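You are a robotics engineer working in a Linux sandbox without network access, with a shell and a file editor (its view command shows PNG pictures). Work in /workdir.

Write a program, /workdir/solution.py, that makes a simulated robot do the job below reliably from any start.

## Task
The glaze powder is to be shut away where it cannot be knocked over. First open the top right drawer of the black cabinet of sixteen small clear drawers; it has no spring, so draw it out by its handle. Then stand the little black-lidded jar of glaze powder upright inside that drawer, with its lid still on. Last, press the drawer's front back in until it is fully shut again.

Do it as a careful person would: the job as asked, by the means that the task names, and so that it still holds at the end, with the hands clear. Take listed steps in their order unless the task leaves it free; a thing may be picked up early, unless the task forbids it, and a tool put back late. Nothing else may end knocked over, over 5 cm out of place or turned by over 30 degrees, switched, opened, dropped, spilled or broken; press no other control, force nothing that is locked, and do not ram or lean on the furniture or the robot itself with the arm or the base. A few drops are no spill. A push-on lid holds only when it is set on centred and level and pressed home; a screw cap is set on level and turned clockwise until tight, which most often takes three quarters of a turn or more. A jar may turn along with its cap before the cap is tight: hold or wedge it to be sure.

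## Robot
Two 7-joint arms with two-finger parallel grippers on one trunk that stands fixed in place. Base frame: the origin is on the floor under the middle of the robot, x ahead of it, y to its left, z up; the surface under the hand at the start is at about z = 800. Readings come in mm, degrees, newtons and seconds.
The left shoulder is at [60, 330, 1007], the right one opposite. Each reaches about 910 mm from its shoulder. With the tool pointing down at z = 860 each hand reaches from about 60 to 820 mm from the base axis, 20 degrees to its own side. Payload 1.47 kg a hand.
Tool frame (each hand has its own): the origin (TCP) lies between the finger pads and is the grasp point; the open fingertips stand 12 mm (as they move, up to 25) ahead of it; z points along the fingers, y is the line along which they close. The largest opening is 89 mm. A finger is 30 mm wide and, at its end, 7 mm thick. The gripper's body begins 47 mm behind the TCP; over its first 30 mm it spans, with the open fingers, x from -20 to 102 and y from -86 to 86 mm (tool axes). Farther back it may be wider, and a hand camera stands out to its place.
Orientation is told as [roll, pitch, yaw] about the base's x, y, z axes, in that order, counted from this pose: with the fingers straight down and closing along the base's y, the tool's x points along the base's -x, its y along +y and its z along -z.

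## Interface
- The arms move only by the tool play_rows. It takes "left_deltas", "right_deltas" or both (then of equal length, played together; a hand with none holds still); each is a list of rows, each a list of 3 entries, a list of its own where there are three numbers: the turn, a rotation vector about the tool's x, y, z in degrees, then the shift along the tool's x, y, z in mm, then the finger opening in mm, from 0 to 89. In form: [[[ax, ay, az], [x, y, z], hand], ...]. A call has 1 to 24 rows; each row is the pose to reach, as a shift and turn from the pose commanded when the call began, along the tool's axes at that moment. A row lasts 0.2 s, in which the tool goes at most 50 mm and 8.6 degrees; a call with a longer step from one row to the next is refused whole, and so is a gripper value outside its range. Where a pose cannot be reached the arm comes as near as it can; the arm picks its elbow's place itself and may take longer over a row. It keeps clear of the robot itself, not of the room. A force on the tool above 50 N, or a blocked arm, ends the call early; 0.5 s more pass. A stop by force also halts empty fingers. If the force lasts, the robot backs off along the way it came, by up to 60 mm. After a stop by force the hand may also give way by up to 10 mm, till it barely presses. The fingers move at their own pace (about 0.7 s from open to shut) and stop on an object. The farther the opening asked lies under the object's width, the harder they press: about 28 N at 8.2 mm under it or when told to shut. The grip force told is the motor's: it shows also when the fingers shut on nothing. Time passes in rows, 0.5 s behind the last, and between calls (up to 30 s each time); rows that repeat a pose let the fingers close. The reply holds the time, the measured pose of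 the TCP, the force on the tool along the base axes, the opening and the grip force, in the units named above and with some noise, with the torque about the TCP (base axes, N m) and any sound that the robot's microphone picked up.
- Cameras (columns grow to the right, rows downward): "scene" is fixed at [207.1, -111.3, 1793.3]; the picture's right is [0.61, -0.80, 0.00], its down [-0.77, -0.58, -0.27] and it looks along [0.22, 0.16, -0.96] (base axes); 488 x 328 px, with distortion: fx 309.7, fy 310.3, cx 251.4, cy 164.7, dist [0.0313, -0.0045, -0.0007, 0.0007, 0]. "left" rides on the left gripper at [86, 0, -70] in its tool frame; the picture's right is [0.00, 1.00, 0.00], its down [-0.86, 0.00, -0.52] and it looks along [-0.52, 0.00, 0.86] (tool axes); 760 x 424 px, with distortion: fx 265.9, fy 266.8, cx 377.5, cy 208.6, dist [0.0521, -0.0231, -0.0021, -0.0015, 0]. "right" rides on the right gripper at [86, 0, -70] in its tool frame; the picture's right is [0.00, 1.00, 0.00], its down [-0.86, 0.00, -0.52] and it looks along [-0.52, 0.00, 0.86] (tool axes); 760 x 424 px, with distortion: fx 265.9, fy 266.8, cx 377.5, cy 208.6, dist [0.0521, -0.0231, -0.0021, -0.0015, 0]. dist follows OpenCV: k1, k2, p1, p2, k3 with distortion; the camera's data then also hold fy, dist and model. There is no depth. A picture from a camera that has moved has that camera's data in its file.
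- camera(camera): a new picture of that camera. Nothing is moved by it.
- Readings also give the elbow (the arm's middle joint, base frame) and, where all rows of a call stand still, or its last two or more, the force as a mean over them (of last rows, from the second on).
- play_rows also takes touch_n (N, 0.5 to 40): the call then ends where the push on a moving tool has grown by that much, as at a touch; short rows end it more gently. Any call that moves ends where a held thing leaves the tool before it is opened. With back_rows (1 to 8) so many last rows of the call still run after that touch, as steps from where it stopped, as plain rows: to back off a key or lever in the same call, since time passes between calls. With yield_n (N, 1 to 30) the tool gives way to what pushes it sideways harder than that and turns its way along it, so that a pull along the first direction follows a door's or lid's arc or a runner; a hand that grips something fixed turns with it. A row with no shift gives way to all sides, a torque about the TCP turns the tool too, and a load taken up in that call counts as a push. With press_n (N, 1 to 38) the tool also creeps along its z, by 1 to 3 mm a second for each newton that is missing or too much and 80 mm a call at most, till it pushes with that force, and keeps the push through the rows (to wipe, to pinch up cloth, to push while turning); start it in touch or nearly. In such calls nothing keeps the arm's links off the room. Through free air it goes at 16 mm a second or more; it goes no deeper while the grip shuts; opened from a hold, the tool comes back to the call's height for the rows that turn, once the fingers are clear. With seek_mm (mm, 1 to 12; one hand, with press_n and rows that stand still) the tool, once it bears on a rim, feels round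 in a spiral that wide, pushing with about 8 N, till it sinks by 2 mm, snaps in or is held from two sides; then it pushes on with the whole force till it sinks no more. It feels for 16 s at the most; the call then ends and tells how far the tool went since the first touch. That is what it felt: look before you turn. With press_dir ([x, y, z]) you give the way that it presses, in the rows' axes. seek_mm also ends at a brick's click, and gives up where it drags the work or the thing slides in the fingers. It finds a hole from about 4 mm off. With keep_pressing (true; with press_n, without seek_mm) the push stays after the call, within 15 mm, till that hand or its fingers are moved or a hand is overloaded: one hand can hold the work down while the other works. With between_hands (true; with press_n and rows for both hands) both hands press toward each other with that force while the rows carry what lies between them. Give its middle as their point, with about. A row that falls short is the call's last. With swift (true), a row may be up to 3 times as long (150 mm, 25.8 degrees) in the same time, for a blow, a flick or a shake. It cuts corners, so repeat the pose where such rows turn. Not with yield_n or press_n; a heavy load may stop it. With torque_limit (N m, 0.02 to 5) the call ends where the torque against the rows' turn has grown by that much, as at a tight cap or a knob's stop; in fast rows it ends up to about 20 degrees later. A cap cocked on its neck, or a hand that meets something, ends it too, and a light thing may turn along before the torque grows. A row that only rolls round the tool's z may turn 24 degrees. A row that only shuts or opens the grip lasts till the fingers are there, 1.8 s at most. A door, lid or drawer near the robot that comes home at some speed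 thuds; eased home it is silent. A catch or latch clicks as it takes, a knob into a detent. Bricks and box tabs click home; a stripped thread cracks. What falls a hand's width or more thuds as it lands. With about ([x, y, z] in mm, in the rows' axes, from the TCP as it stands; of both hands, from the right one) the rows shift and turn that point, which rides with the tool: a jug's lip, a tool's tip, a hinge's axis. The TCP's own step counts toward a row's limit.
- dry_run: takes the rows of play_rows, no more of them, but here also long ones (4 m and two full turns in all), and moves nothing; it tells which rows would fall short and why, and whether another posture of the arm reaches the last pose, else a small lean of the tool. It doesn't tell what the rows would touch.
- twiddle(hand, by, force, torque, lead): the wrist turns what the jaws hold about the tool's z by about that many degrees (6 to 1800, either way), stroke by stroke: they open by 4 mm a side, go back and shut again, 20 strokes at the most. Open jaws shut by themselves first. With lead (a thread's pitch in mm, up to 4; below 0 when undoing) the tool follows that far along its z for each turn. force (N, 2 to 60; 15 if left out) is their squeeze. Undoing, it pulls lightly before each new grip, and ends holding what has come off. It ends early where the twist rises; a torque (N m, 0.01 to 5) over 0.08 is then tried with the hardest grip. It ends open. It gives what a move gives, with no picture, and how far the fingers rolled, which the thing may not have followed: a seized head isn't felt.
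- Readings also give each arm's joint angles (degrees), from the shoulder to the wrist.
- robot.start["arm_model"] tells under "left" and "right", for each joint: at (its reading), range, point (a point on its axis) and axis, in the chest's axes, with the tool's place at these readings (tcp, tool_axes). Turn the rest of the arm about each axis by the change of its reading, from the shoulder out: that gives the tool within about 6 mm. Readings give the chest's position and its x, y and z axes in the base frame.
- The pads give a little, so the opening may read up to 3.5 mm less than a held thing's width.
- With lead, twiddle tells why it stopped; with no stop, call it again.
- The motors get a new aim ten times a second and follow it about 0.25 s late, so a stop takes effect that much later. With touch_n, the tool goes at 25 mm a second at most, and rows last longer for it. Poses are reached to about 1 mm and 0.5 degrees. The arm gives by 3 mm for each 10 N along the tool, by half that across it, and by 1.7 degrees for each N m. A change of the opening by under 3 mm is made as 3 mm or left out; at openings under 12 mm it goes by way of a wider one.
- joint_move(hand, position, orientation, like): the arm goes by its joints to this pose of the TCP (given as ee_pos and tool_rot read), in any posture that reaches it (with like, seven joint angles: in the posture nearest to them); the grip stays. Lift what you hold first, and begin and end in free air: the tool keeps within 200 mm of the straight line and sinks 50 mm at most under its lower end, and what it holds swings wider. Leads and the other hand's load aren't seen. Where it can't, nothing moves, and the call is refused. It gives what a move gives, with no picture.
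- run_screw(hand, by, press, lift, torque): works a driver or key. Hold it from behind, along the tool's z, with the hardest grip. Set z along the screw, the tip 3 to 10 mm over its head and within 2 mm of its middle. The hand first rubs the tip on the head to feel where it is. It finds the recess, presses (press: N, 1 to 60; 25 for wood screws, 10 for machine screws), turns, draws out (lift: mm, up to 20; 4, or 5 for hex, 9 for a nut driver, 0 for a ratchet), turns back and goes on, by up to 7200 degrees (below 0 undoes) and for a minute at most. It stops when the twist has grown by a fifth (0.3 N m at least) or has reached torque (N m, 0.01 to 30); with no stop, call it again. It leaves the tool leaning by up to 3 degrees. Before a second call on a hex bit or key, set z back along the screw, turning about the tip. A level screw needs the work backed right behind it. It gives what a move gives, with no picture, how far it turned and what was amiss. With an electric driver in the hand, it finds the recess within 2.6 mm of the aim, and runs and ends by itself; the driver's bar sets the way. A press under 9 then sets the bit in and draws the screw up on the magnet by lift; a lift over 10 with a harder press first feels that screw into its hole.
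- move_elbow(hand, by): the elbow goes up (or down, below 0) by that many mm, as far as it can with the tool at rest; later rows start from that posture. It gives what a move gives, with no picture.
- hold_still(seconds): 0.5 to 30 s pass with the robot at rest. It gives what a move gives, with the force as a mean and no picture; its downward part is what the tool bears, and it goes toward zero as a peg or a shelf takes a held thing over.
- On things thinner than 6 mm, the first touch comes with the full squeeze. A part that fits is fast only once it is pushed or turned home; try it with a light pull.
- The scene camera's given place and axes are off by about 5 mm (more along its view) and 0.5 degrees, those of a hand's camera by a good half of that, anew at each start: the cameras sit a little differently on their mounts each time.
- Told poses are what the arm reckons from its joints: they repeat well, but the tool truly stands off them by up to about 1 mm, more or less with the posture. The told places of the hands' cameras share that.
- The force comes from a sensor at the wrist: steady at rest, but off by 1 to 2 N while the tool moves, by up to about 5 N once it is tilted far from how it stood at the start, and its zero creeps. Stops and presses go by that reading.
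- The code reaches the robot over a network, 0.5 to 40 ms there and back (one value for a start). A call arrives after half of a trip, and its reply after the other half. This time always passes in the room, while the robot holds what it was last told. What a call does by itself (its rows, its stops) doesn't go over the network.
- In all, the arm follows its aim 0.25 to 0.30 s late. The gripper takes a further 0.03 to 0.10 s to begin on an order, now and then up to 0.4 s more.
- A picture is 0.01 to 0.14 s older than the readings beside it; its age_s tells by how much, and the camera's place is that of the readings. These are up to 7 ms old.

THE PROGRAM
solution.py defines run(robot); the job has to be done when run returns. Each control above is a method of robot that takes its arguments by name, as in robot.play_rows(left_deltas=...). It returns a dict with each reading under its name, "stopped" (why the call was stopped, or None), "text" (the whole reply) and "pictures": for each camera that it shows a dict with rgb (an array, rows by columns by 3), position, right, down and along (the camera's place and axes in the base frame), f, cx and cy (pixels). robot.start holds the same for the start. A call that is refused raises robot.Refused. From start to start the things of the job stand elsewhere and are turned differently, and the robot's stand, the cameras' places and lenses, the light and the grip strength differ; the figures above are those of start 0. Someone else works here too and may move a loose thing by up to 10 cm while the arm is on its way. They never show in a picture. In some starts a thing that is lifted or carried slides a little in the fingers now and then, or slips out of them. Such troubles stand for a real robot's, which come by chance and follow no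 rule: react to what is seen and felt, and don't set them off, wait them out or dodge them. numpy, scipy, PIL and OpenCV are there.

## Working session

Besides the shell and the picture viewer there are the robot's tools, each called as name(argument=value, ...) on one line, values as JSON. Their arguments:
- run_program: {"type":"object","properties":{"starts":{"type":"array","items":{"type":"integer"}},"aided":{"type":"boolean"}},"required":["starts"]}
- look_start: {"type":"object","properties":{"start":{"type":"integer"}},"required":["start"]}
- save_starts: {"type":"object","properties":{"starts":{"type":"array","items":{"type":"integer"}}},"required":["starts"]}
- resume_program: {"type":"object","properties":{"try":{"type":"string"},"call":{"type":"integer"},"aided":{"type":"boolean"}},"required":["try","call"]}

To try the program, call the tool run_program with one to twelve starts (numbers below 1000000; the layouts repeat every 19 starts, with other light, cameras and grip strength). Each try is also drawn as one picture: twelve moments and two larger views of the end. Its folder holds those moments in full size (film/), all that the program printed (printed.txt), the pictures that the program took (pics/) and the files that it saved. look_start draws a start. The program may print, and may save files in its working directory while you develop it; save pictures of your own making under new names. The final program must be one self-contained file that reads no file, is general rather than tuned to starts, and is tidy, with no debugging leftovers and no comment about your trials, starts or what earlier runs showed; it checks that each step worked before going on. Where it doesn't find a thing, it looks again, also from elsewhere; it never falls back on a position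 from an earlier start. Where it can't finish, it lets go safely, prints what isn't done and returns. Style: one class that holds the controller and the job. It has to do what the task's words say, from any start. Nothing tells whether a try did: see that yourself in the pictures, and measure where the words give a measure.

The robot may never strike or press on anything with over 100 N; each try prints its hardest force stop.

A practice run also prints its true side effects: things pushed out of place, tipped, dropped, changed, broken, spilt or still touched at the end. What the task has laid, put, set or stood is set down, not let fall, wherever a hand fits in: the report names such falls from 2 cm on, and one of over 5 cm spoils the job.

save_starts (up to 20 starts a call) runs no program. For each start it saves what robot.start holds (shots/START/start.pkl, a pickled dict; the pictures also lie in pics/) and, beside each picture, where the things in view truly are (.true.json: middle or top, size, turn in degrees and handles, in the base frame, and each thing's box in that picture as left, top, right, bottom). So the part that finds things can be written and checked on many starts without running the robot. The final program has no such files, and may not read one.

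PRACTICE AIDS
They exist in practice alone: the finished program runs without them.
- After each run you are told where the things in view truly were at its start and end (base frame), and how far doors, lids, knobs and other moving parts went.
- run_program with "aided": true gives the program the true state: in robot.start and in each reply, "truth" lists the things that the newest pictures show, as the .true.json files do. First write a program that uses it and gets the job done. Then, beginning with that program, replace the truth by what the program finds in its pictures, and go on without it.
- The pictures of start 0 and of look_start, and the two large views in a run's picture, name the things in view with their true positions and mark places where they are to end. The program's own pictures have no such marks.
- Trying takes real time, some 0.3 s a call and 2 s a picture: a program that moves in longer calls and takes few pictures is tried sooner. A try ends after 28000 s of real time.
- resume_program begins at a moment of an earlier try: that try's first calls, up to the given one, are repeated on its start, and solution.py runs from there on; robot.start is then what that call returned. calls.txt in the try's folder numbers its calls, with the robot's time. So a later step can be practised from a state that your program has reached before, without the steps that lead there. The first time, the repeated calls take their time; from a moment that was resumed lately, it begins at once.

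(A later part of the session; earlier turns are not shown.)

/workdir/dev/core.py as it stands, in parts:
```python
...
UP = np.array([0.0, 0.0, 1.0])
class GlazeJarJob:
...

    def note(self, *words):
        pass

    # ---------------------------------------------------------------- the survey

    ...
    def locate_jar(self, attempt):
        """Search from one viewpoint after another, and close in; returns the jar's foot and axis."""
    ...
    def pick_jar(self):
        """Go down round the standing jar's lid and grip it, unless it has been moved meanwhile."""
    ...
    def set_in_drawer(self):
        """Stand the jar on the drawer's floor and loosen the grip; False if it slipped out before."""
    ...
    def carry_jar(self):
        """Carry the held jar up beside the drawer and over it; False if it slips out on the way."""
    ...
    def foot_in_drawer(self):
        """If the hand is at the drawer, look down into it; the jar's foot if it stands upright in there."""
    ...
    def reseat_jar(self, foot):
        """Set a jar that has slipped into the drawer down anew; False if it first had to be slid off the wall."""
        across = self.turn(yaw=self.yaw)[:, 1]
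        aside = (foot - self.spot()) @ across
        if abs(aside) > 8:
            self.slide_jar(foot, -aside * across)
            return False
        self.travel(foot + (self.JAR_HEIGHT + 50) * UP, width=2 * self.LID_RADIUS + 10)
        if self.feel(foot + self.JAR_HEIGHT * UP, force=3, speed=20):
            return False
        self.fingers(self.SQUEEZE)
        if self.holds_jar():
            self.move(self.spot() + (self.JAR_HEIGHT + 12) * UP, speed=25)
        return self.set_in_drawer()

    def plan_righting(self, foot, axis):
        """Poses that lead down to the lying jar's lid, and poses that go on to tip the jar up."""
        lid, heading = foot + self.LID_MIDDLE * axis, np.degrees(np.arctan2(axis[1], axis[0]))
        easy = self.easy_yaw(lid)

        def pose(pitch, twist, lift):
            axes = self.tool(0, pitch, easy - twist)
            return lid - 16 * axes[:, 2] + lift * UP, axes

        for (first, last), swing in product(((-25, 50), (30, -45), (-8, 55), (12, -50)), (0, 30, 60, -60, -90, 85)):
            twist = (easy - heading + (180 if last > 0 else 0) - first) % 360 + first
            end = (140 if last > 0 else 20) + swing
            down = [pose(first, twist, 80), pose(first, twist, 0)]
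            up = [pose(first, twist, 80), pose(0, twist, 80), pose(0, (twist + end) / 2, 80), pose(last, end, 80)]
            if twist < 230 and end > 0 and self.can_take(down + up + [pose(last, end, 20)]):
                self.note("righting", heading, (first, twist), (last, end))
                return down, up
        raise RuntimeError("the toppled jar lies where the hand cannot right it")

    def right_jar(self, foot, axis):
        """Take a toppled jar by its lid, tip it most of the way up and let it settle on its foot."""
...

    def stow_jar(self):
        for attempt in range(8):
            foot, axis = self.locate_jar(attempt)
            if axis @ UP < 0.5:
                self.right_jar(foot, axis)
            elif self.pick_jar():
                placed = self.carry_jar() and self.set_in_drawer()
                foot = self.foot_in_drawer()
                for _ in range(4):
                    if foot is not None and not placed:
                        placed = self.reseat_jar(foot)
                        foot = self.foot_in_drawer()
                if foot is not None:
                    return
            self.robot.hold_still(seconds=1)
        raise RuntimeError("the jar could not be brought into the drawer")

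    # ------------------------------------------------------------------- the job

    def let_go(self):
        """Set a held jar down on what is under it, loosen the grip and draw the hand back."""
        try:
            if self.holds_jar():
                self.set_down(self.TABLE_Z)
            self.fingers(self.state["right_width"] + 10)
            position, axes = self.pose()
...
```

```bash
cd /workdir; for d in runs/018_*; do echo == $d; grep -A40 '=== dropped' $d/log.txt | grep -v -e 'note jar' -e shut_drawer -e 'travel<foot' | sed -E 's/ q \[[^]]*\]//' | cut -c1-170 ; done
```

```text
== runs/018_start18
   note === dropped [15.0, 18.0, -48.0]
34 CAM right look<foot_in_drawer<stow_jar | J [632.0, 42.0, 1055.0] 0 D 120.4
35 travel<slide_jar<reseat_jar<stow_jar 57.4 [608.7, 43.1, 1120.3] [-0.2, -29.2, 0.2] F [0.1, -0.5, 0.1] w 14.3 | J [632.0, 42.0, 1055.0] 0 D 120.4   
36 feel<slide_jar<reseat_jar<stow_jar 60.0 [607.8, 43.5, 1106.5] [-0.2, -29.2, 0.3] F [-0.6, -0.4, 0.9] w 14.3 | J [632.0, 42.0, 1055.0] 0 D 120.0 STOP in row 10 (right h
37 slide_jar<reseat_jar<stow_jar 61.9 [608.3, 25.3, 1106.7] [-0.1, -29.2, 0.2] F [-0.2, 0.0, 2.1] w 14.3 | J [634.0, 29.0, 1055.0] 1 D 119.9   
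40 CAM right look<foot_in_drawer<stow_jar | J [635.0, 29.0, 1055.0] 0 D 119.9
41 travel<reseat_jar<stow_jar 66.2 [637.7, 30.0, 1131.0] [-0.2, -29.2, 0.2] F [-0.1, 0.3, 0.4] w 46.7 | J [635.0, 29.0, 1055.0] 0 D 119.9   
42 feel<reseat_jar<stow_jar 68.6 [636.9, 29.3, 1104.5] [0.1, -29.4, 0.0] F [-0.2, 0.2, 0.5] w 46.7 | J [635.0, 29.0, 1055.0] 0 D 120.2 STOP in row 10 (right hand): the fo
45 CAM right look<foot_in_drawer<stow_jar | J [635.0, 29.0, 1055.0] 0 D 120.2
46 travel<reseat_jar<stow_jar 72.7 [636.6, 29.5, 1130.9] [-0.5, -29.2, 0.3] F [0.0, 0.1, 0.2] w 46.7 | J [635.0, 29.0, 1055.0] 0 D 120.2   
47 feel<reseat_jar<stow_jar 75.0 [636.7, 31.4, 1104.6] [-0.4, -29.2, 0.3] F [0.2, -0.1, 0.9] w 46.7 | J [635.0, 29.0, 1055.0] 0 D 119.6 STOP in row 9 (right hand): the fo
50 CAM right look<foot_in_drawer<stow_jar | J [635.0, 29.0, 1055.0] 0 D 119.6
51 travel<reseat_jar<stow_jar 79.2 [637.4, 30.0, 1131.1] [-0.4, -29.1, 0.3] F [-0.3, 0.0, 0.3] w 46.7 | J [635.0, 29.0, 1055.0] 0 D 119.6   
52 feel<reseat_jar<stow_jar 81.6 [636.6, 30.5, 1104.5] [-0.3, -29.1, 0.2] F [-0.1, -0.4, 1.0] w 46.7 | J [635.0, 29.0, 1055.0] 0 D 119.6 STOP in row 9 (right hand): the f
55 CAM right look<foot_in_drawer<stow_jar | J [635.0, 29.0, 1055.0] 0 D 119.6
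   note depth -5.16
== runs/018_start2
   note === dropped [15.0, 18.0, -48.0]
34 CAM right look<foot_in_drawer<stow_jar | J [584.0, 37.0, 1052.0] 94 D 120.6
36 CAM right look<foot_in_drawer<stow_jar | J [584.0, 37.0, 1052.0] 94 D 120.6
38 CAM right look<foot_in_drawer<stow_jar | J [584.0, 37.0, 1052.0] 94 D 120.6
39 stow_jar 59.6 [514.7, -5.0, 1171.2] [-0.1, -13.0, 0.2] F [-0.2, 0.1, 0.0] w 88.9 | J [584.0, 37.0, 1052.0] 94 D 120.6   
40 travel<go_over_table<locate_jar<stow_jar 60.6 [514.7, -5.0, 1171.2] [-0.1, -13.0, 0.2] F [-0.1, 0.1, 0.1] w 88.9 | J [584.0, 37.0, 1052.0] 94 D 120.6   
41 travel<go_over_table<locate_jar<stow_jar 62.3 [499.0, -165.0, 1170.7] [-0.1, -13.0, 0.1] F [-0.1, -0.1, 0.2] w 88.9 | J [584.0, 37.0, 1052.0] 94 D 120.6   
42 travel<go_over_table<locate_jar<stow_jar 64.1 [499.8, -260.9, 1060.5] [-0.3, 0.1, -31.2] F [0.1, 0.1, 0.1] w 88.9 | J [584.0, 37.0, 1052.0] 94 D 120.6   
43 CAM right look<locate_jar<stow_jar | J [584.0, 37.0, 1052.0] 94 D 120.6
44 travel<go_over_table<locate_jar<stow_jar 66.3 [499.9, -260.8, 1060.5] [-0.2, 0.1, -31.1] F [0.2, 0.1, 0.1] w 88.9 | J [584.0, 37.0, 1052.0] 94 D 120.6   
45 travel<go_over_table<locate_jar<stow_jar 67.2 [499.9, -260.8, 1060.6] [-0.2, 0.1, -31.1] F [0.1, 0.0, 0.2] w 88.9 | J [584.0, 37.0, 1052.0] 94 D 120.6   
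46 travel<go_over_table<locate_jar<stow_jar 68.6 [410.0, -274.8, 1059.8] [0.0, -0.1, -31.1] F [0.2, 0.0, 0.1] w 88.9 | J [584.0, 37.0, 1052.0] 94 D 120.6   
47 CAM right look<locate_jar<stow_jar | J [584.0, 37.0, 1052.0] 94 D 120.6
48 dry_run every row is in reach
49 travel<look_closely<locate_jar<stow_jar 72.0 [679.3, -324.3, 929.2] [0.2, -13.0, -14.5] F [0.3, -0.1, 0.1] w 88.9 | J [584.0, 37.0, 1052.0] 94 D 120.6   
50 CAM right look<look_closely<locate_jar<stow_jar | J [584.0, 37.0, 1052.0] 94 D 120.6
51 dry_run every row is in reach
52 travel<look_closely<locate_jar<stow_jar 74.1 [678.1, -324.7, 930.8] [0.2, -23.0, -39.6] F [-0.1, 0.0, 0.5] w 88.9 | J [584.0, 37.0, 1052.0] 94 D 120.6   
53 CAM right look<look_closely<locate_jar<stow_jar | J [584.0, 37.0, 1052.0] 94 D 120.6
54 dry_run every row is in reach
55 travel<look_closely<locate_jar<stow_jar 76.3 [679.0, -324.7, 929.7] [-0.2, -23.0, -14.4] F [-0.2, 0.0, 0.4] w 88.9 | J [584.0, 37.0, 1052.0] 94 D 120.6   
56 CAM right look<look_closely<locate_jar<stow_jar | J [584.0, 37.0, 1052.0] 94 D 120.6
== runs/018_start5
   note === dropped [-5, -18, -48]
34 CAM right look<foot_in_drawer<stow_jar | J [460.0, 7.0, 1055.0] 0 D 119.2
35 travel<slide_jar<reseat_jar<stow_jar 57.9 [444.8, 5.9, 1131.1] [0.2, -5.2, 0.2] F [0.1, -0.3, 0.1] w 14.4 | J [460.0, 7.0, 1055.0] 0 D 119.2   
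36 feel<slide_jar<reseat_jar<stow_jar 61.3 [443.5, 5.9, 1108.0] [0.2, -5.2, 0.2] F [0.4, 0.3, 1.1] w 14.4 | J [460.0, 7.0, 1055.0] 0 D 119.1 STOP in row 15 (right hand): 
37 slide_jar<reseat_jar<stow_jar 63.3 [444.0, 23.1, 1107.8] [0.1, -5.3, 0.2] F [-0.2, -1.0, 4.2] w 14.4 | J [461.0, 22.0, 1055.0] 1 D 119.1   
40 CAM right look<foot_in_drawer<stow_jar | J [461.0, 22.0, 1055.0] 0 D 119.1
41 travel<reseat_jar<stow_jar 67.5 [461.7, 22.6, 1133.0] [0.2, -5.2, 0.3] F [0.1, -0.1, 0.0] w 46.8 | J [461.0, 22.0, 1055.0] 0 D 119.1   
42 feel<reseat_jar<stow_jar 70.9 [461.7, 22.1, 1082.1] [0.2, -5.2, 0.2] F [0.2, 0.1, -0.2] w 46.8 | J [461.0, 22.0, 1055.0] 0 D 119.1   
43 fingers<reseat_jar<stow_jar 72.4 [462.8, 22.2, 1082.3] [0.2, -5.2, 0.2] F [0.2, 0.3, 0.8] w 36.7 | J [461.0, 22.0, 1055.0] 0 D 118.9   
44 reseat_jar<stow_jar 73.8 [465.0, 23.5, 1093.9] [0.2, -5.2, 0.2] F [0.3, 0.0, -0.6] w 36.7 | J [464.0, 24.0, 1066.0] 0 D 118.9   
45 feel<set_down<set_in_drawer<reseat_jar 75.5 [465.2, 23.4, 1082.2] [0.2, -5.2, 0.2] F [0.2, 0.0, 0.3] w 36.7 | J [464.0, 24.0, 1055.0] 0 D 118.5 STOP in row 5 (right ha
   note set 50.93
46 fingers<set_in_drawer<reseat_jar<stow_jar 77.0 [465.2, 23.4, 1082.3] [0.2, -5.2, 0.2] F [0.0, 0.3, -0.1] w 46.1 | J [464.0, 24.0, 1055.0] 0 D 118.5   
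49 CAM right look<foot_in_drawer<stow_jar | J [464.0, 24.0, 1055.0] 0 D 118.5
   note depth -4.59
```

```bash
cd /workdir; python - <<'EOF'
s=open('dev/core.py').read()
s=s.replace("if abs(aside) > 8:","if abs(aside) > 4:")
old=s[s.index('    def stow_jar(self):'):s.index('    # ------------------------------------------------------------------- the job')]
new='''    def stow_jar(self):
        """Find the jar and put it in the drawer, anew whenever it has been moved or has slipped out."""
        for attempt in range(8):
            foot, axis = self.locate_jar(attempt)
            if axis @ UP < 0.5:
                self.right_jar(foot, axis)
            elif self.pick_jar() and self.place_jar():
                return
            self.robot.hold_still(seconds=1)
        raise RuntimeError("the jar could not be brought into the drawer")

'''
s=s.replace(old,new)
new='''    def place_jar(self):
        """Bring the held jar into the drawer; tells whether it is then seen standing in there."""
        placed = self.carry_jar() and self.set_in_drawer()
        foot = self.foot_in_drawer()
        for _ in range(5):
            if foot is not None and not placed:
                placed = self.reseat_jar(foot)
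                foot = self.foot_in_drawer()
        if foot is not None and not placed:
            print("The jar slipped into the drawer; it stands upright there, but could not be set down anew.")
        return foot is not None

'''
s=s.replace('    def plan_righting',new+'    def plan_righting',1)
s=s.replace('''"""Set a jar that has slipped into the drawer down anew; False if it first had to be slid off the wall."""''',
 '''"""Set a jar that has slipped into the drawer down anew; False while the fingers don't fit round it."""''')
open('dev/core.py','w').write(s)
EOF
cat > dev/build.py <<'EOF'
import re
s=open('/workdir/dev/core.py').read()
s=s.replace('    def note(self, *words):\n        pass\n\n','')
s=re.sub(r'^ *self\.note\(.*\n','',s,flags=re.M)
assert 'note' not in s
open('/workdir/solution.py','w').write(s)
EOF
python dev/build.py; python -c "import solution"; python -m pyflakes solution.py 2>&1 | head; wc solution.py; awk 'length>120{print FILENAME": "FNR": "length}' solution.py; grep -n -i -E 'truth|start [0-9]|debug|open\(|pickle|trial|run[s]? ' solution.py
```

```text
python3.13: No module named pyflakes
  691  4249 36117 solution.py
```

run_program(starts=[1000,1001,1002,1003,1004,1005,1006,1007,1008,1009])

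```text
start 1000: the program ran to its end; ended at 69 s after 38 calls; force stops 0; side effects: none; picture: runs/019_start1000/film.png
truly, at the start (base frame, mm): top right parts cabinet drawer middle [709.0, 24.0, 1048.0], slid to 0.0 (shut 0.0, open 125.0); glaze powder jar middle [450.0, -153.0, 824.0], turned -90.0 degrees; top right parts cabinet drawer inside top [711.0, 24.0, 1031.0], turned -90.0 degrees; model door step middle [667.0, 216.0, 1035.0], turned -99.0 degrees; top third parts cabinet drawer middle [709.0, 121.0, 1048.0], slid to 0.0 (shut 0.0, open 125.0); top second parts cabinet drawer middle [709.0, 218.0, 1048.0], slid to 0.0 (shut 0.0, open 125.0); model plank middle [664.0, 121.0, 959.0], turned -95.0 degrees; model door step middle [710.0, 220.0, 1035.0], turned -83.0 degrees; model cobble middle [666.0, 315.0, 1036.0], turned -86.0 degrees; model kerbstone middle [667.0, 24.0, 964.0], turned -82.0 degrees; cork tile middle [668.0, 218.0, 960.0], turned -97.0 degrees; second third parts cabinet drawer middle [709.0, 121.0, 975.0], slid to 0.0 (shut 0.0, open 125.0); lid middle [450.0, -153.0, 845.0], turned -90.0 degrees; top left parts cabinet drawer middle [709.0, 315.0, 1048.0], slid to 0.0 (shut 0.0, open 125.0); model plank middle [709.0, 124.0, 959.0], turned -90.0 degrees; second second parts cabinet drawer middle [709.0, 218.0, 975.0], slid to 0.0 (shut 0.0, open 125.0)
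truly, at the end (base frame, mm): top right parts cabinet drawer middle [709.0, 24.0, 1048.0], slid to -0.0 (shut 0.0, open 125.0); glaze powder jar middle [685.0, 24.0, 1055.0], turned -73.0 degrees; top right parts cabinet drawer inside top [711.0, 24.0, 1031.0], turned -90.0 degrees; lid middle [685.0, 24.0, 1076.0], turned -73.0 degrees; model kerbstone middle [667.0, 24.0, 964.0], turned -82.0 degrees; top third parts cabinet drawer middle [709.0, 121.0, 1048.0], slid to 0.0 (shut 0.0, open 125.0); model plank middle [664.0, 121.0, 959.0], turned -95.0 degrees; second right parts cabinet drawer middle [709.0, 24.0, 975.0], slid to 0.0 (shut 0.0, open 125.0); model kerbstone middle [707.0, 24.0, 964.0], turned -96.0 degrees; model door step middle [667.0, 216.0, 1035.0], turned -99.0 degrees; second third parts cabinet drawer middle [709.0, 121.0, 975.0], slid to 0.0 (shut 0.0, open 125.0); model plank middle [709.0, 124.0, 959.0], turned -90.0 degrees; balsa strip middle [669.0, 24.0, 887.0], turned -83.0 degrees; top second parts cabinet drawer middle [709.0, 218.0, 1048.0], slid to 0.0 (shut 0.0, open 125.0); model door step middle [710.0, 220.0, 1035.0], turned -83.0 degrees; third right parts cabinet drawer middle [709.0, 24.0, 902.0], slid to 0.0 (shut 0.0, open 125.0)
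truly, parts that move: top right parts cabinet drawer slides from 0 (shut) to 125 (open) mm: 0 at the start, 0 to 120.5 on the way, -0 at the end; top third parts cabinet drawer slides from 0 (shut) to 125 (open) mm: 0 at the start, 0 to 0 on the way, 0 at the end; top second parts cabinet drawer slides from 0 (shut) to 125 (open) mm: 0 at the start, 0 to 0 on the way, 0 at the end; second third parts cabinet drawer slides from 0 (shut) to 125 (open) mm: 0 at the start, 0 to 0 on the way, 0 at the end; top left parts cabinet drawer slides from 0 (shut) to 125 (open) mm: 0 at the start, 0 to 0 on the way, 0 at the end; second second parts cabinet drawer slides from 0 (shut) to 125 (open) mm: 0 at the start, 0 to 0 on the way, 0 at the end; second left parts cabinet drawer slides from 0 (shut) to 125 (open) mm: 0 at the start, 0 to 0 on the way, 0 at the end; second right parts cabinet drawer slides from 0 (shut) to 125 (open) mm: 0 at the start, 0 to 0 on the way, 0 at the end
Done: the jar stands in the shut drawer.

start 1001: the program ran to its end; ended at 68 s after 38 calls; force stops 0; side effects: none; picture: runs/019_start1001/film.png
truly, at the start (base frame, mm): top right parts cabinet drawer middle [709.0, 24.0, 1048.0], slid to 0.0 (shut 0.0, open 125.0); glaze powder jar middle [414.0, -260.0, 824.0], turned -90.0 degrees; lid middle [414.0, -260.0, 845.0], turned -90.0 degrees; model door step middle [667.0, 217.0, 1035.0], turned -99.0 degrees; top third parts cabinet drawer middle [709.0, 121.0, 1048.0], slid to 0.0 (shut 0.0, open 125.0); model cobble middle [666.0, 315.0, 1036.0], turned -86.0 degrees; top second parts cabinet drawer middle [709.0, 218.0, 1048.0], slid to 0.0 (shut 0.0, open 125.0); model door step middle [710.0,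 220.0, 1035.0], turned -83.0 degrees; model plank middle [664.0, 121.0, 959.0], turned -95.0 degrees; cork tile middle [668.0, 218.0, 960.0], turned -97.0 degrees; record board middle [444.0, -120.0, 801.0], turned -86.0 degrees; top left parts cabinet drawer middle [709.0, 315.0, 1048.0], slid to 0.0 (shut 0.0, open 125.0); model kerbstone middle [667.0, 24.0, 964.0], turned -82.0 degrees; model cobble middle [708.0, 317.0, 1036.0], turned -94.0 degrees; second third parts cabinet drawer middle [709.0, 121.0, 975.0], slid to 0.0 (shut 0.0, open 125.0)
truly, at the end (base frame, mm): top right parts cabinet drawer middle [709.0, 24.0, 1048.0], slid to -0.0 (shut 0.0, open 125.0); glaze powder jar middle [686.0, 24.0, 1055.0], turned -61.0 degrees; lid middle [686.0, 24.0, 1076.0], turned -61.0 degrees; model kerbstone middle [667.0, 24.0, 964.0], turned -82.0 degrees; top third parts cabinet drawer middle [709.0, 121.0, 1048.0], slid to 0.0 (shut 0.0, open 125.0); model plank middle [664.0, 121.0, 959.0], turned -95.0 degrees; second right parts cabinet drawer middle [709.0, 24.0, 975.0], slid to 0.0 (shut 0.0, open 125.0); model kerbstone middle [707.0, 24.0, 964.0], turned -96.0 degrees; model door step middle [667.0, 217.0, 1035.0], turned -99.0 degrees; second third parts cabinet drawer middle [709.0, 121.0, 975.0], slid to 0.0 (shut 0.0, open 125.0); model plank middle [709.0, 124.0, 959.0], turned -90.0 degrees; balsa strip middle [669.0, 25.0, 887.0], turned -83.0 degrees; top second parts cabinet drawer middle [709.0, 218.0, 1048.0], slid to 0.0 (shut 0.0, open 125.0); model kerbstone middle [751.0, 23.0, 964.0], turned -85.0 degrees; model door step middle [710.0, 220.0, 1035.0], turned -83.0 degrees; third right parts cabinet drawer middle [709.0, 24.0, 902.0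], slid to 0.0 (shut 0.0, open 125.0)
truly, parts that move: top right parts cabinet drawer slides from 0 (shut) to 125 (open) mm: 0 at the start, 0 to 120.5 on the way, -0 at the end; top third parts cabinet drawer slides from 0 (shut) to 125 (open) mm: 0 at the start, 0 to 0 on the way, 0 at the end; top second parts cabinet drawer slides from 0 (shut) to 125 (open) mm: 0 at the start, 0 to 0 on the way, 0 at the end; top left parts cabinet drawer slides from 0 (shut) to 125 (open) mm: 0 at the start, 0 to 0 on the way, 0 at the end; second third parts cabinet drawer slides from 0 (shut) to 125 (open) mm: 0 at the start, 0 to 0 on the way, 0 at the end; second second parts cabinet drawer slides from 0 (shut) to 125 (open) mm: 0 at the start, 0 to 0 on the way, 0 at the end; second left parts cabinet drawer slides from 0 (shut) to 125 (open) mm: 0 at the start, 0 to 0 on the way, 0 at the end; second right parts cabinet drawer slides from 0 (shut) to 125 (open) mm: 0 at the start, 0 to 0 on the way, 0 at the end
Done: the jar stands in the shut drawer.

start 1002: the program ran to its end; ended at 70 s after 39 calls; force stops 0; side effects: none; picture: runs/019_start1002/film.png
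truly, at the start (base frame, mm): top right parts cabinet drawer middle [659.0, 24.0, 1048.0], slid to 0.0 (shut 0.0, open 125.0); glaze powder jar middle [400.0, -229.0, 824.0], turned -90.0 degrees; top right parts cabinet drawer inside top [660.0, 24.0, 1031.0], turned -90.0 degrees; model door step middle [617.0, 217.0, 1035.0], turned -99.0 degrees; top third parts cabinet drawer middle [659.0, 121.0, 1048.0], slid to 0.0 (shut 0.0, open 125.0); top second parts cabinet drawer middle [659.0, 218.0, 1048.0], slid to 0.0 (shut 0.0, open 125.0); model cobble middle [616.0, 315.0, 1036.0], turned -86.0 degrees; model door step middle [660.0, 220.0, 1035.0], turned -83.0 degrees; model plank middle [614.0, 121.0, 959.0], turned -95.0 degrees; cork tile middle [618.0, 218.0, 960.0], turned -97.0 degrees; lid middle [400.0, -229.0, 845.0], turned -90.0 degrees; top left parts cabinet drawer middle [659.0, 315.0, 1048.0], slid to 0.0 (shut 0.0, open 125.0); model kerbstone middle [617.0, 24.0, 964.0], turned -82.0 degrees; second third parts cabinet drawer middle [659.0, 121.0, 975.0], slid to 0.0 (shut 0.0, open 125.0); second second parts cabinet drawer middle [659.0, 218.0, 975.0], slid to 0.0 (shut 0.0, open 125.0); model coping stone middle [615.0, 313.0, 962.0], turned -98.0 degrees
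truly, at the end (base frame, mm): top right parts cabinet drawer middle [659.0, 24.0, 1048.0], slid to -0.0 (shut 0.0, open 125.0); glaze powder jar middle [634.0, 25.0, 1055.0], turned -70.0 degrees; top right parts cabinet drawer inside top [661.0, 24.0, 1031.0], turned -90.0 degrees; lid middle [634.0, 25.0, 1076.0], turned -70.0 degrees; model kerbstone middle [617.0, 24.0, 964.0], turned -82.0 degrees; top third parts cabinet drawer middle [659.0, 121.0, 1048.0], slid to 0.0 (shut 0.0, open 125.0); model plank middle [614.0, 121.0, 959.0], turned -95.0 degrees; second right parts cabinet drawer middle [659.0, 24.0, 975.0], slid to 0.0 (shut 0.0, open 125.0); model kerbstone middle [657.0, 24.0, 964.0], turned -96.0 degrees; model door step middle [617.0, 217.0, 1035.0], turned -99.0 degrees; second third parts cabinet drawer middle [659.0, 121.0, 975.0], slid to 0.0 (shut 0.0, open 125.0); model plank middle [659.0, 124.0, 959.0], turned -90.0 degrees; top second parts cabinet drawer middle [659.0, 218.0, 1048.0], slid to 0.0 (shut 0.0, open 125.0); balsa strip middle [619.0, 25.0, 887.0], turned -83.0 degrees; model door step middle [660.0, 220.0, 1035.0], turned -83.0 degrees; cork tile middle [618.0, 218.0, 960.0], turned -97.0 degrees
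truly, parts that move: top right parts cabinet drawer slides from 0 (shut) to 125 (open) mm: 0 at the start, 0 to 120 on the way, -0 at the end; top third parts cabinet drawer slides from 0 (shut) to 125 (open) mm: 0 at the start, 0 to 0 on the way, 0 at the end; top second parts cabinet drawer slides from 0 (shut) to 125 (open) mm: 0 at the start, 0 to 0 on the way, 0 at the end; top left parts cabinet drawer slides from 0 (shut) to 125 (open) mm: 0 at the start, 0 to 0 on the way, 0 at the end; second third parts cabinet drawer slides from 0 (shut) to 125 (open) mm: 0 at the start, 0 to 0 on the way, 0 at the end; second second parts cabinet drawer slides from 0 (shut) to 125 (open) mm: 0 at the start, 0 to 0 on the way, 0 at the end; second left parts cabinet drawer slides from 0 (shut) to 125 (open) mm: 0 at the start, 0 to 0 on the way, 0 at the end; second right parts cabinet drawer slides from 0 (shut) to 125 (open) mm: 0 at the start, 0 to 0 on the way, 0 at the end
Done: the jar stands in the shut drawer.

start 1003: the program ran to its end; ended at 70 s after 38 calls; force stops 0; side effects: none; picture: runs/019_start1003/film.png
truly, at the start (base frame, mm): top right parts cabinet drawer middle [609.0, 24.0, 1048.0], slid to 0.0 (shut 0.0, open 125.0); glaze powder jar middle [435.0, -260.0, 824.0], turned -90.0 degrees; top right parts cabinet drawer inside top [610.0, 24.0, 1031.0], turned -90.0 degrees; model door step middle [567.0, 217.0, 1035.0], turned -99.0 degrees; top third parts cabinet drawer middle [609.0, 121.0, 1048.0], slid to 0.0 (shut 0.0, open 125.0); top second parts cabinet drawer middle [609.0, 218.0, 1048.0], slid to 0.0 (shut 0.0, open 125.0); model door step middle [610.0, 220.0, 1035.0], turned -83.0 degrees;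 model plank middle [564.0, 121.0, 959.0], turned -95.0 degrees; model cobble middle [566.0, 315.0, 1036.0], turned -86.0 degrees; model kerbstone middle [567.0, 24.0, 964.0], turned -82.0 degrees; cork tile middle [568.0, 218.0, 960.0], turned -97.0 degrees; second third parts cabinet drawer middle [609.0, 121.0, 975.0], slid to 0.0 (shut 0.0, open 125.0); second right parts cabinet drawer middle [609.0, 24.0, 975.0], slid to 0.0 (shut 0.0, open 125.0); top left parts cabinet drawer middle [609.0, 315.0, 1048.0], slid to 0.0 (shut 0.0, open 125.0); second second parts cabinet drawer middle [609.0, 218.0, 975.0], slid to 0.0 (shut 0.0, open 125.0); model coping stone middle [565.0, 313.0, 962.0], turned -98.0 degrees
truly, at the end (base frame, mm): top right parts cabinet drawer middle [609.0, 24.0, 1048.0], slid to -0.0 (shut 0.0, open 125.0); glaze powder jar middle [584.0, 24.0, 1055.0], turned -58.0 degrees; top right parts cabinet drawer inside top [611.0, 24.0, 1031.0], turned -90.0 degrees; lid middle [584.0, 24.0, 1076.0], turned -58.0 degrees; model kerbstone middle [567.0, 24.0, 964.0], turned -82.0 degrees; top third parts cabinet drawer middle [609.0, 121.0, 1048.0], slid to 0.0 (shut 0.0, open 125.0); model plank middle [564.0, 121.0, 959.0], turned -95.0 degrees; second right parts cabinet drawer middle [609.0, 24.0, 975.0], slid to 0.0 (shut 0.0, open 125.0); model kerbstone middle [607.0, 24.0, 964.0], turned -96.0 degrees; model door step middle [567.0, 217.0, 1035.0], turned -99.0 degrees; second third parts cabinet drawer middle [609.0, 121.0, 975.0], slid to 0.0 (shut 0.0, open 125.0); model plank middle [609.0, 124.0, 959.0], turned -90.0 degrees; model cobble middle [566.0, 315.0, 1036.0], turned -86.0 degrees; balsa strip middle [569.0, 25.0, 887.0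], turned -83.0 degrees; top second parts cabinet drawer middle [609.0, 218.0, 1048.0], slid to 0.0 (shut 0.0, open 125.0); model door step middle [610.0, 220.0, 1035.0], turned -83.0 degrees
truly, parts that move: top right parts cabinet drawer slides from 0 (shut) to 125 (open) mm: 0 at the start, 0 to 119.7 on the way, -0 at the end; top third parts cabinet drawer slides from 0 (shut) to 125 (open) mm: 0 at the start, 0 to 0 on the way, 0 at the end; top second parts cabinet drawer slides from 0 (shut) to 125 (open) mm: 0 at the start, 0 to 0 on the way, 0 at the end; second third parts cabinet drawer slides from 0 (shut) to 125 (open) mm: 0 at the start, 0 to 0 on the way, 0 at the end; second right parts cabinet drawer slides from 0 (shut) to 125 (open) mm: 0 at the start, 0 to 0 on the way, 0 at the end; top left parts cabinet drawer slides from 0 (shut) to 125 (open) mm: 0 at the start, 0 to 0 on the way, 0 at the end; second second parts cabinet drawer slides from 0 (shut) to 125 (open) mm: 0 at the start, 0 to 0 on the way, 0 at the end; second left parts cabinet drawer slides from 0 (shut) to 125 (open) mm: 0 at the start, 0 to 0 on the way, 0 at the end
Done: the jar stands in the shut drawer.

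start 1004: the program ran to its end; ended at 69 s after 38 calls; force stops 0; side effects: none; picture: runs/019_start1004/film.png
truly, at the start (base frame, mm): top right parts cabinet drawer middle [709.0, 24.0, 1048.0], slid to 0.0 (shut 0.0, open 125.0); glaze powder jar middle [499.0, -260.0, 824.0], turned -90.0 degrees; top right parts cabinet drawer inside top [710.0, 24.0, 1031.0], turned -90.0 degrees; lid middle [499.0, -260.0, 845.0], turned -90.0 degrees
truly, at the end (base frame, mm): top right parts cabinet drawer middle [709.0, 24.0, 1048.0], slid to -0.0 (shut 0.0, open 125.0); glaze powder jar middle [684.0, 24.0, 1055.0], turned -59.0 degrees; top right parts cabinet drawer inside top [711.0, 24.0, 1031.0], turned -90.0 degrees; lid middle [684.0, 24.0, 1076.0], turned -59.0 degrees; model kerbstone middle [667.0, 24.0, 964.0], turned -82.0 degrees; top third parts cabinet drawer middle [709.0, 121.0, 1048.0], slid to 0.0 (shut 0.0, open 125.0); model plank middle [664.0, 121.0, 959.0], turned -95.0 degrees; second right parts cabinet drawer middle [709.0, 24.0, 975.0], slid to 0.0 (shut 0.0, open 125.0); model kerbstone middle [707.0, 24.0, 964.0], turned -96.0 degrees; model door step middle [667.0, 217.0, 1035.0], turned -99.0 degrees; second third parts cabinet drawer middle [709.0, 121.0, 975.0], slid to 0.0 (shut 0.0, open 125.0); model plank middle [709.0, 124.0, 959.0], turned -90.0 degrees; top second parts cabinet drawer middle [709.0, 218.0, 1048.0], slid to 0.0 (shut 0.0, open 125.0); balsa strip middle [669.0, 25.0, 887.0], turned -83.0 degrees; model door step middle [710.0, 220.0, 1035.0], turned -83.0 degrees; cork tile middle [668.0, 218.0, 960.0], turned -97.0 degrees
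truly, parts that move: top right parts cabinet drawer slides from 0 (shut) to 125 (open) mm: 0 at the start, 0 to 120 on the way, -0 at the end; top second parts cabinet drawer slides from 0 (shut) to 125 (open) mm: 0 at the start, 0 to 0 on the way, 0 at the end; top left parts cabinet drawer slides from 0 (shut) to 125 (open) mm: 0 at the start, 0 to 0 on the way, 0 at the end; top third parts cabinet drawer slides from 0 (shut) to 125 (open) mm: 0 at the start, 0 to 0 on the way, 0 at the end; second second parts cabinet drawer slides from 0 (shut) to 125 (open) mm: 0 at the start, 0 to 0 on the way, 0 at the end; second left parts cabinet drawer slides from 0 (shut) to 125 (open) mm: 0 at the start, 0 to 0 on the way, 0 at the end; second right parts cabinet drawer slides from 0 (shut) to 125 (open) mm: 0 at the start, 0 to 0 on the way, 0 at the end; second third parts cabinet drawer slides from 0 (shut) to 125 (open) mm: 0 at the start, 0 to 0 on the way, 0 at the end
Done: the jar stands in the shut drawer.

start 1005: the program ran to its end; ended at 71 s after 38 calls; force stops 0; side effects: none; picture: runs/019_start1005/film.png
truly, at the start (base frame, mm): top right parts cabinet drawer middle [659.0, 24.0, 1048.0], slid to 0.0 (shut 0.0, open 125.0); glaze powder jar middle [400.0, -185.0, 824.0], turned -90.0 degrees; top right parts cabinet drawer inside top [661.0, 24.0, 1031.0], turned -90.0 degrees; model door step middle [617.0, 216.0, 1035.0], turned -99.0 degrees; top third parts cabinet drawer middle [659.0, 121.0, 1048.0], slid to 0.0 (shut 0.0, open 125.0); top second parts cabinet drawer middle [659.0, 218.0, 1048.0], slid to 0.0 (shut 0.0, open 125.0); model cobble middle [616.0, 315.0, 1036.0], turned -86.0 degrees; model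 door step middle [660.0, 220.0, 1035.0], turned -83.0 degrees; model plank middle [614.0, 121.0, 959.0], turned -95.0 degrees; cork tile middle [618.0, 218.0, 960.0], turned -97.0 degrees; top left parts cabinet drawer middle [659.0, 315.0, 1048.0], slid to 0.0 (shut 0.0, open 125.0); lid middle [400.0, -185.0, 845.0], turned -90.0 degrees; model cobble middle [658.0, 317.0, 1036.0], turned -94.0 degrees; model kerbstone middle [617.0, 24.0, 964.0], turned -82.0 degrees; second third parts cabinet drawer middle [659.0, 121.0, 975.0], slid to 0.0 (shut 0.0, open 125.0); second second parts cabinet drawer middle [659.0, 218.0, 975.0], slid to 0.0 (shut 0.0, open 125.0)
truly, at the end (base frame, mm): top right parts cabinet drawer middle [659.0, 24.0, 1048.0], slid to -0.0 (shut 0.0, open 125.0); glaze powder jar middle [634.0, 23.0, 1055.0], turned -73.0 degrees; top right parts cabinet drawer inside top [661.0, 24.0, 1031.0], turned -90.0 degrees; lid middle [634.0, 23.0, 1076.0], turned -73.0 degrees; model kerbstone middle [617.0, 24.0, 964.0], turned -82.0 degrees; top third parts cabinet drawer middle [659.0, 121.0, 1048.0], slid to 0.0 (shut 0.0, open 125.0); model plank middle [614.0, 121.0, 959.0], turned -95.0 degrees; second right parts cabinet drawer middle [659.0, 24.0, 975.0], slid to 0.0 (shut 0.0, open 125.0); model kerbstone middle [657.0, 24.0, 964.0], turned -96.0 degrees; model door step middle [617.0, 216.0, 1035.0], turned -99.0 degrees; second third parts cabinet drawer middle [659.0, 121.0, 975.0], slid to 0.0 (shut 0.0, open 125.0); model plank middle [659.0, 124.0, 959.0], turned -90.0 degrees; balsa strip middle [619.0, 24.0, 887.0], turned -83.0 degrees; top second parts cabinet drawer middle [659.0, 218.0, 1048.0], slid to 0.0 (shut 0.0, open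 125.0); model door step middle [660.0, 220.0, 1035.0], turned -83.0 degrees; third right parts cabinet drawer middle [659.0, 24.0, 902.0], slid to 0.0 (shut 0.0, open 125.0)
truly, parts that move: top right parts cabinet drawer slides from 0 (shut) to 125 (open) mm: 0 at the start, 0 to 119 on the way, -0 at the end; top third parts cabinet drawer slides from 0 (shut) to 125 (open) mm: 0 at the start, 0 to 0 on the way, 0 at the end; top second parts cabinet drawer slides from 0 (shut) to 125 (open) mm: 0 at the start, 0 to 0 on the way, 0 at the end; top left parts cabinet drawer slides from 0 (shut) to 125 (open) mm: 0 at the start, 0 to 0 on the way, 0 at the end; second third parts cabinet drawer slides from 0 (shut) to 125 (open) mm: 0 at the start, 0 to 0 on the way, 0 at the end; second second parts cabinet drawer slides from 0 (shut) to 125 (open) mm: 0 at the start, 0 to 0 on the way, 0 at the end; second left parts cabinet drawer slides from 0 (shut) to 125 (open) mm: 0 at the start, 0 to 0 on the way, 0 at the end; second right parts cabinet drawer slides from 0 (shut) to 125 (open) mm: 0 at the start, 0 to 0 on the way, 0 at the end
Done: the jar stands in the shut drawer.

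start 1006: the program ran to its end; ended at 72 s after 38 calls; force stops 0; side effects: none; picture: runs/019_start1006/film.png
truly, at the start (base frame, mm): top right parts cabinet drawer middle [759.0, 24.0, 1048.0], slid to 0.0 (shut 0.0, open 125.0); glaze powder jar middle [561.0, -260.0, 824.0], turned -90.0 degrees; top right parts cabinet drawer inside top [761.0, 24.0, 1031.0], turned -90.0 degrees; model door step middle [717.0, 216.0, 1035.0], turned -99.0 degrees; model cobble middle [716.0, 315.0, 1036.0], turned -86.0 degrees; top third parts cabinet drawer middle [759.0, 121.0, 1048.0], slid to 0.0 (shut 0.0, open 125.0); model plank middle [714.0, 121.0, 959.0], turned -95.0 degrees; top second parts cabinet drawer middle [759.0, 218.0, 1048.0], slid to 0.0 (shut 0.0, open 125.0); cork tile middle [718.0, 218.0, 960.0], turned -97.0 degrees; model door step middle [760.0, 220.0, 1035.0], turned -83.0 degrees; model kerbstone middle [717.0, 24.0, 964.0], turned -82.0 degrees
truly, at the end (base frame, mm): top right parts cabinet drawer middle [759.0, 24.0, 1048.0], slid to -0.0 (shut 0.0, open 125.0); glaze powder jar middle [733.0, 24.0, 1055.0], turned -58.0 degrees; top right parts cabinet drawer inside top [761.0, 24.0, 1031.0], turned -90.0 degrees; lid middle [733.0, 24.0, 1076.0], turned -58.0 degrees; model kerbstone middle [717.0, 24.0, 964.0], turned -82.0 degrees; top third parts cabinet drawer middle [759.0, 121.0, 1048.0], slid to 0.0 (shut 0.0, open 125.0); model plank middle [714.0, 121.0, 959.0], turned -95.0 degrees; second right parts cabinet drawer middle [759.0, 24.0, 975.0], slid to 0.0 (shut 0.0, open 125.0); model kerbstone middle [757.0, 24.0, 964.0], turned -96.0 degrees; model door step middle [717.0, 216.0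, 1035.0], turned -99.0 degrees; second third parts cabinet drawer middle [759.0, 121.0, 975.0], slid to 0.0 (shut 0.0, open 125.0); model plank middle [759.0, 124.0, 959.0], turned -90.0 degrees; balsa strip middle [719.0, 24.0, 887.0], turned -83.0 degrees; top second parts cabinet drawer middle [759.0, 218.0, 1048.0], slid to 0.0 (shut 0.0, open 125.0); model door step middle [760.0, 220.0, 1035.0], turned -83.0 degrees; third right parts cabinet drawer middle [759.0, 24.0, 902.0], slid to 0.0 (shut 0.0, open 125.0)
truly, parts that move: top right parts cabinet drawer slides from 0 (shut) to 125 (open) mm: 0 at the start, 0 to 120.7 on the way, -0 at the end; top third parts cabinet drawer slides from 0 (shut) to 125 (open) mm: 0 at the start, 0 to 0 on the way, 0 at the end; top second parts cabinet drawer slides from 0 (shut) to 125 (open) mm: 0 at the start, 0 to 0 on the way, 0 at the end; top left parts cabinet drawer slides from 0 (shut) to 125 (open) mm: 0 at the start, 0 to 0 on the way, 0 at the end; second second parts cabinet drawer slides from 0 (shut) to 125 (open) mm: 0 at the start, 0 to 0 on the way, 0 at the end; second right parts cabinet drawer slides from 0 (shut) to 125 (open) mm: 0 at the start, 0 to 0 on the way, 0 at the end; second third parts cabinet drawer slides from 0 (shut) to 125 (open) mm: 0 at the start, 0 to 0 on the way, 0 at the end; third right parts cabinet drawer slides from 0 (shut) to 125 (open) mm: 0 at the start, 0 to 0 on the way, 0 at the end
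Done: the jar stands in the shut drawer.

start 1007: the program ran to its end; ended at 68 s after 38 calls; force stops 0; side effects: none; picture: runs/019_start1007/film.png
truly, at the start (base frame, mm): top right parts cabinet drawer middle [659.0, 24.0, 1048.0], slid to 0.0 (shut 0.0, open 125.0); glaze powder jar middle [400.0, -196.0, 824.0], turned -90.0 degrees; top right parts cabinet drawer inside top [661.0, 24.0, 1031.0], turned -90.0 degrees; model door step middle [617.0, 216.0, 1035.0], turned -99.0 degrees; top third parts cabinet drawer middle [659.0, 121.0, 1048.0], slid to 0.0 (shut 0.0, open 125.0); top second parts cabinet drawer middle [659.0, 218.0, 1048.0], slid to 0.0 (shut 0.0, open 125.0); lid middle [400.0, -196.0, 845.0], turned -90.0 degrees; model door step middle [660.0, 220.0, 1035.0], turned -83.0 degrees; model cobble middle [616.0, 315.0, 1036.0], turned -86.0 degrees; model plank middle [614.0, 121.0, 959.0], turned -95.0 degrees; cork tile middle [618.0, 218.0, 960.0], turned -97.0 degrees; model kerbstone middle [617.0, 24.0, 964.0], turned -82.0 degrees; top left parts cabinet drawer middle [659.0, 315.0, 1048.0], slid to 0.0 (shut 0.0, open 125.0); second third parts cabinet drawer middle [659.0, 121.0, 975.0], slid to 0.0 (shut 0.0, open 125.0); second second parts cabinet drawer middle [659.0, 218.0, 975.0], slid to 0.0 (shut 0.0, open 125.0); model plank middle [659.0, 124.0, 959.0], turned -90.0 degrees
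truly, at the end (base frame, mm): top right parts cabinet drawer middle [659.0, 24.0, 1048.0], slid to -0.0 (shut 0.0, open 125.0); glaze powder jar middle [637.0, 24.0, 1055.0], turned -73.0 degrees; top right parts cabinet drawer inside top [661.0, 24.0, 1031.0], turned -90.0 degrees; lid middle [637.0, 24.0, 1076.0], turned -73.0 degrees; model kerbstone middle [617.0, 24.0, 964.0], turned -82.0 degrees; top third parts cabinet drawer middle [659.0, 121.0, 1048.0], slid to 0.0 (shut 0.0, open 125.0); model plank middle [614.0, 121.0, 959.0], turned -95.0 degrees; second right parts cabinet drawer middle [659.0, 24.0, 975.0], slid to 0.0 (shut 0.0, open 125.0); model kerbstone middle [657.0, 24.0, 964.0], turned -96.0 degrees; model door step middle [617.0, 216.0, 1035.0], turned -99.0 degrees; second third parts cabinet drawer middle [659.0, 121.0, 975.0], slid to 0.0 (shut 0.0, open 125.0); model plank middle [659.0, 124.0, 959.0], turned -90.0 degrees; balsa strip middle [619.0, 24.0, 887.0], turned -83.0 degrees; top second parts cabinet drawer middle [659.0, 218.0, 1048.0], slid to 0.0 (shut 0.0, open 125.0); model door step middle [660.0, 220.0, 1035.0], turned -83.0 degrees; cork tile middle [618.0, 218.0, 960.0], turned -97.0 degrees
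truly, parts that move: top right parts cabinet drawer slides from 0 (shut) to 125 (open) mm: 0 at the start, 0 to 120.9 on the way, -0 at the end; top third parts cabinet drawer slides from 0 (shut) to 125 (open) mm: 0 at the start, 0 to 0 on the way, 0 at the end; top second parts cabinet drawer slides from 0 (shut) to 125 (open) mm: 0 at the start, 0 to 0 on the way, 0 at the end; top left parts cabinet drawer slides from 0 (shut) to 125 (open) mm: 0 at the start, 0 to 0 on the way, 0 at the end; second third parts cabinet drawer slides from 0 (shut) to 125 (open) mm: 0 at the start, 0 to 0 on the way, 0 at the end; second second parts cabinet drawer slides from 0 (shut) to 125 (open) mm: 0 at the start, 0 to 0 on the way, 0 at the end; second left parts cabinet drawer slides from 0 (shut) to 125 (open) mm: 0 at the start, 0 to 0 on the way, 0 at the end; second right parts cabinet drawer slides from 0 (shut) to 125 (open) mm: 0 at the start, 0 to 0 on the way, 0 at the end
Done: the jar stands in the shut drawer.

start 1008: the program ran to its end; ended at 70 s after 38 calls; force stops 0; side effects: none; picture: runs/019_start1008/film.png
truly, at the start (base frame, mm): top right parts cabinet drawer middle [659.0, 24.0, 1048.0], slid to 0.0 (shut 0.0, open 125.0); glaze powder jar middle [400.0, -215.0, 824.0], turned -90.0 degrees; model door step middle [617.0, 216.0, 1035.0], turned -99.0 degrees; lid middle [400.0, -215.0, 845.0], turned -90.0 degrees; top third parts cabinet drawer middle [659.0, 121.0, 1048.0], slid to 0.0 (shut 0.0, open 125.0); model kerbstone middle [617.0, 24.0, 964.0], turned -82.0 degrees; top second parts cabinet drawer middle [659.0, 218.0, 1048.0], slid to 0.0 (shut 0.0, open 125.0)
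truly, at the end (base frame, mm): top right parts cabinet drawer middle [659.0, 24.0, 1048.0], slid to -0.0 (shut 0.0, open 125.0); glaze powder jar middle [634.0, 24.0, 1055.0], turned -68.0 degrees; lid middle [634.0, 24.0, 1076.0], turned -68.0 degrees; model kerbstone middle [617.0, 24.0, 964.0], turned -82.0 degrees; top third parts cabinet drawer middle [659.0, 121.0, 1048.0], slid to 0.0 (shut 0.0, open 125.0); model plank middle [614.0, 121.0, 959.0], turned -95.0 degrees; second right parts cabinet drawer middle [659.0, 24.0, 975.0], slid to 0.0 (shut 0.0, open 125.0); model kerbstone middle [657.0, 24.0, 964.0], turned -96.0 degrees; model door step middle [617.0, 216.0, 1035.0], turned -99.0 degrees; second third parts cabinet drawer middle [659.0, 121.0, 975.0], slid to 0.0 (shut 0.0, open 125.0); model plank middle [659.0, 124.0, 959.0], turned -90.0 degrees; balsa strip middle [619.0, 24.0, 887.0], turned -83.0 degrees; top second parts cabinet drawer middle [659.0, 218.0, 1048.0], slid to 0.0 (shut 0.0, open 125.0); model door step middle [660.0, 220.0, 1035.0], turned -83.0 degrees; third right parts cabinet drawer middle [659.0, 24.0, 902.0], slid to 0.0 (shut 0.0, open 125.0); cork tile middle [618.0, 218.0, 960.0], turned -97.0 degrees
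truly, parts that move: top right parts cabinet drawer slides from 0 (shut) to 125 (open) mm: 0 at the start, 0 to 120.8 on the way, -0 at the end; top third parts cabinet drawer slides from 0 (shut) to 125 (open) mm: 0 at the start, 0 to 0 on the way, 0 at the end; top second parts cabinet drawer slides from 0 (shut) to 125 (open) mm: 0 at the start, 0 to 0 on the way, 0 at the end; top left parts cabinet drawer slides from 0 (shut) to 125 (open) mm: 0 at the start, 0 to 0 on the way, 0 at the end; second second parts cabinet drawer slides from 0 (shut) to 125 (open) mm: 0 at the start, 0 to 0 on the way, 0 at the end; second left parts cabinet drawer slides from 0 (shut) to 125 (open) mm: 0 at the start, 0 to 0 on the way, 0 at the end; second third parts cabinet drawer slides from 0 (shut) to 125 (open) mm: 0 at the start, 0 to 0 on the way, 0 at the end; second right parts cabinet drawer slides from 0 (shut) to 125 (open) mm: 0 at the start, 0 to 0 on the way, 0 at the end
Done: the jar stands in the shut drawer.

start 1009: the program ran to its end; ended at 68 s after 38 calls; force stops 0; side effects: none; picture: runs/019_start1009/film.png
truly, at the start (base frame, mm): top right parts cabinet drawer middle [659.0, 24.0, 1048.0], slid to 0.0 (shut 0.0, open 125.0); glaze powder jar middle [525.0, -260.0, 824.0], turned -90.0 degrees; top right parts cabinet drawer inside top [660.0, 24.0, 1031.0], turned -90.0 degrees; model door step middle [617.0, 217.0, 1035.0], turned -99.0 degrees; top third parts cabinet drawer middle [659.0, 121.0, 1048.0], slid to 0.0 (shut 0.0, open 125.0); top second parts cabinet drawer middle [659.0, 218.0, 1048.0], slid to 0.0 (shut 0.0, open 125.0); model cobble middle [616.0, 315.0, 1036.0], turned -86.0 degrees; model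 door step middle [660.0, 220.0, 1035.0], turned -83.0 degrees; model plank middle [614.0, 121.0, 959.0], turned -95.0 degrees; cork tile middle [618.0, 218.0, 960.0], turned -97.0 degrees; top left parts cabinet drawer middle [659.0, 315.0, 1048.0], slid to 0.0 (shut 0.0, open 125.0); model kerbstone middle [617.0, 24.0, 964.0], turned -82.0 degrees; second third parts cabinet drawer middle [659.0, 121.0, 975.0], slid to 0.0 (shut 0.0, open 125.0); second second parts cabinet drawer middle [659.0, 218.0, 975.0], slid to 0.0 (shut 0.0, open 125.0); model coping stone middle [615.0, 313.0, 962.0], turned -98.0 degrees; second right parts cabinet drawer middle [659.0, 24.0, 975.0], slid to 0.0 (shut 0.0, open 125.0)
truly, at the end (base frame, mm): top right parts cabinet drawer middle [659.0, 24.0, 1048.0], slid to -0.0 (shut 0.0, open 125.0); glaze powder jar middle [638.0, 24.0, 1055.0], turned -55.0 degrees; top right parts cabinet drawer inside top [661.0, 24.0, 1031.0], turned -90.0 degrees; lid middle [638.0, 24.0, 1076.0], turned -55.0 degrees; model kerbstone middle [617.0, 24.0, 964.0], turned -82.0 degrees; top third parts cabinet drawer middle [659.0, 121.0, 1048.0], slid to 0.0 (shut 0.0, open 125.0); model plank middle [614.0, 121.0, 959.0], turned -95.0 degrees; second right parts cabinet drawer middle [659.0, 24.0, 975.0], slid to 0.0 (shut 0.0, open 125.0); model kerbstone middle [657.0, 24.0, 964.0], turned -96.0 degrees; model door step middle [617.0, 217.0, 1035.0], turned -99.0 degrees; second third parts cabinet drawer middle [659.0, 121.0, 975.0], slid to 0.0 (shut 0.0, open 125.0); model plank middle [659.0, 124.0, 959.0], turned -90.0 degrees; top second parts cabinet drawer middle [659.0, 218.0, 1048.0], slid to 0.0 (shut 0.0, open 125.0); balsa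 strip middle [619.0, 25.0, 887.0], turned -83.0 degrees; model door step middle [660.0, 220.0, 1035.0], turned -83.0 degrees; cork tile middle [618.0, 218.0, 960.0], turned -97.0 degrees
truly, parts that move: top right parts cabinet drawer slides from 0 (shut) to 125 (open) mm: 0 at the start, 0 to 120.1 on the way, -0 at the end; top third parts cabinet drawer slides from 0 (shut) to 125 (open) mm: 0 at the start, 0 to 0 on the way, 0 at the end; top second parts cabinet drawer slides from 0 (shut) to 125 (open) mm: 0 at the start, 0 to 0 on the way, 0 at the end; top left parts cabinet drawer slides from 0 (shut) to 125 (open) mm: 0 at the start, 0 to 0 on the way, 0 at the end; second third parts cabinet drawer slides from 0 (shut) to 125 (open) mm: 0 at the start, 0 to 0 on the way, 0 at the end; second second parts cabinet drawer slides from 0 (shut) to 125 (open) mm: 0 at the start, 0 to 0 on the way, 0 at the end; second right parts cabinet drawer slides from 0 (shut) to 125 (open) mm: 0 at the start, 0 to 0 on the way, 0 at the end; second left parts cabinet drawer slides from 0 (shut) to 125 (open) mm: 0 at the start, 0 to 0 on the way, 0 at the end
Done: the jar stands in the shut drawer.
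```

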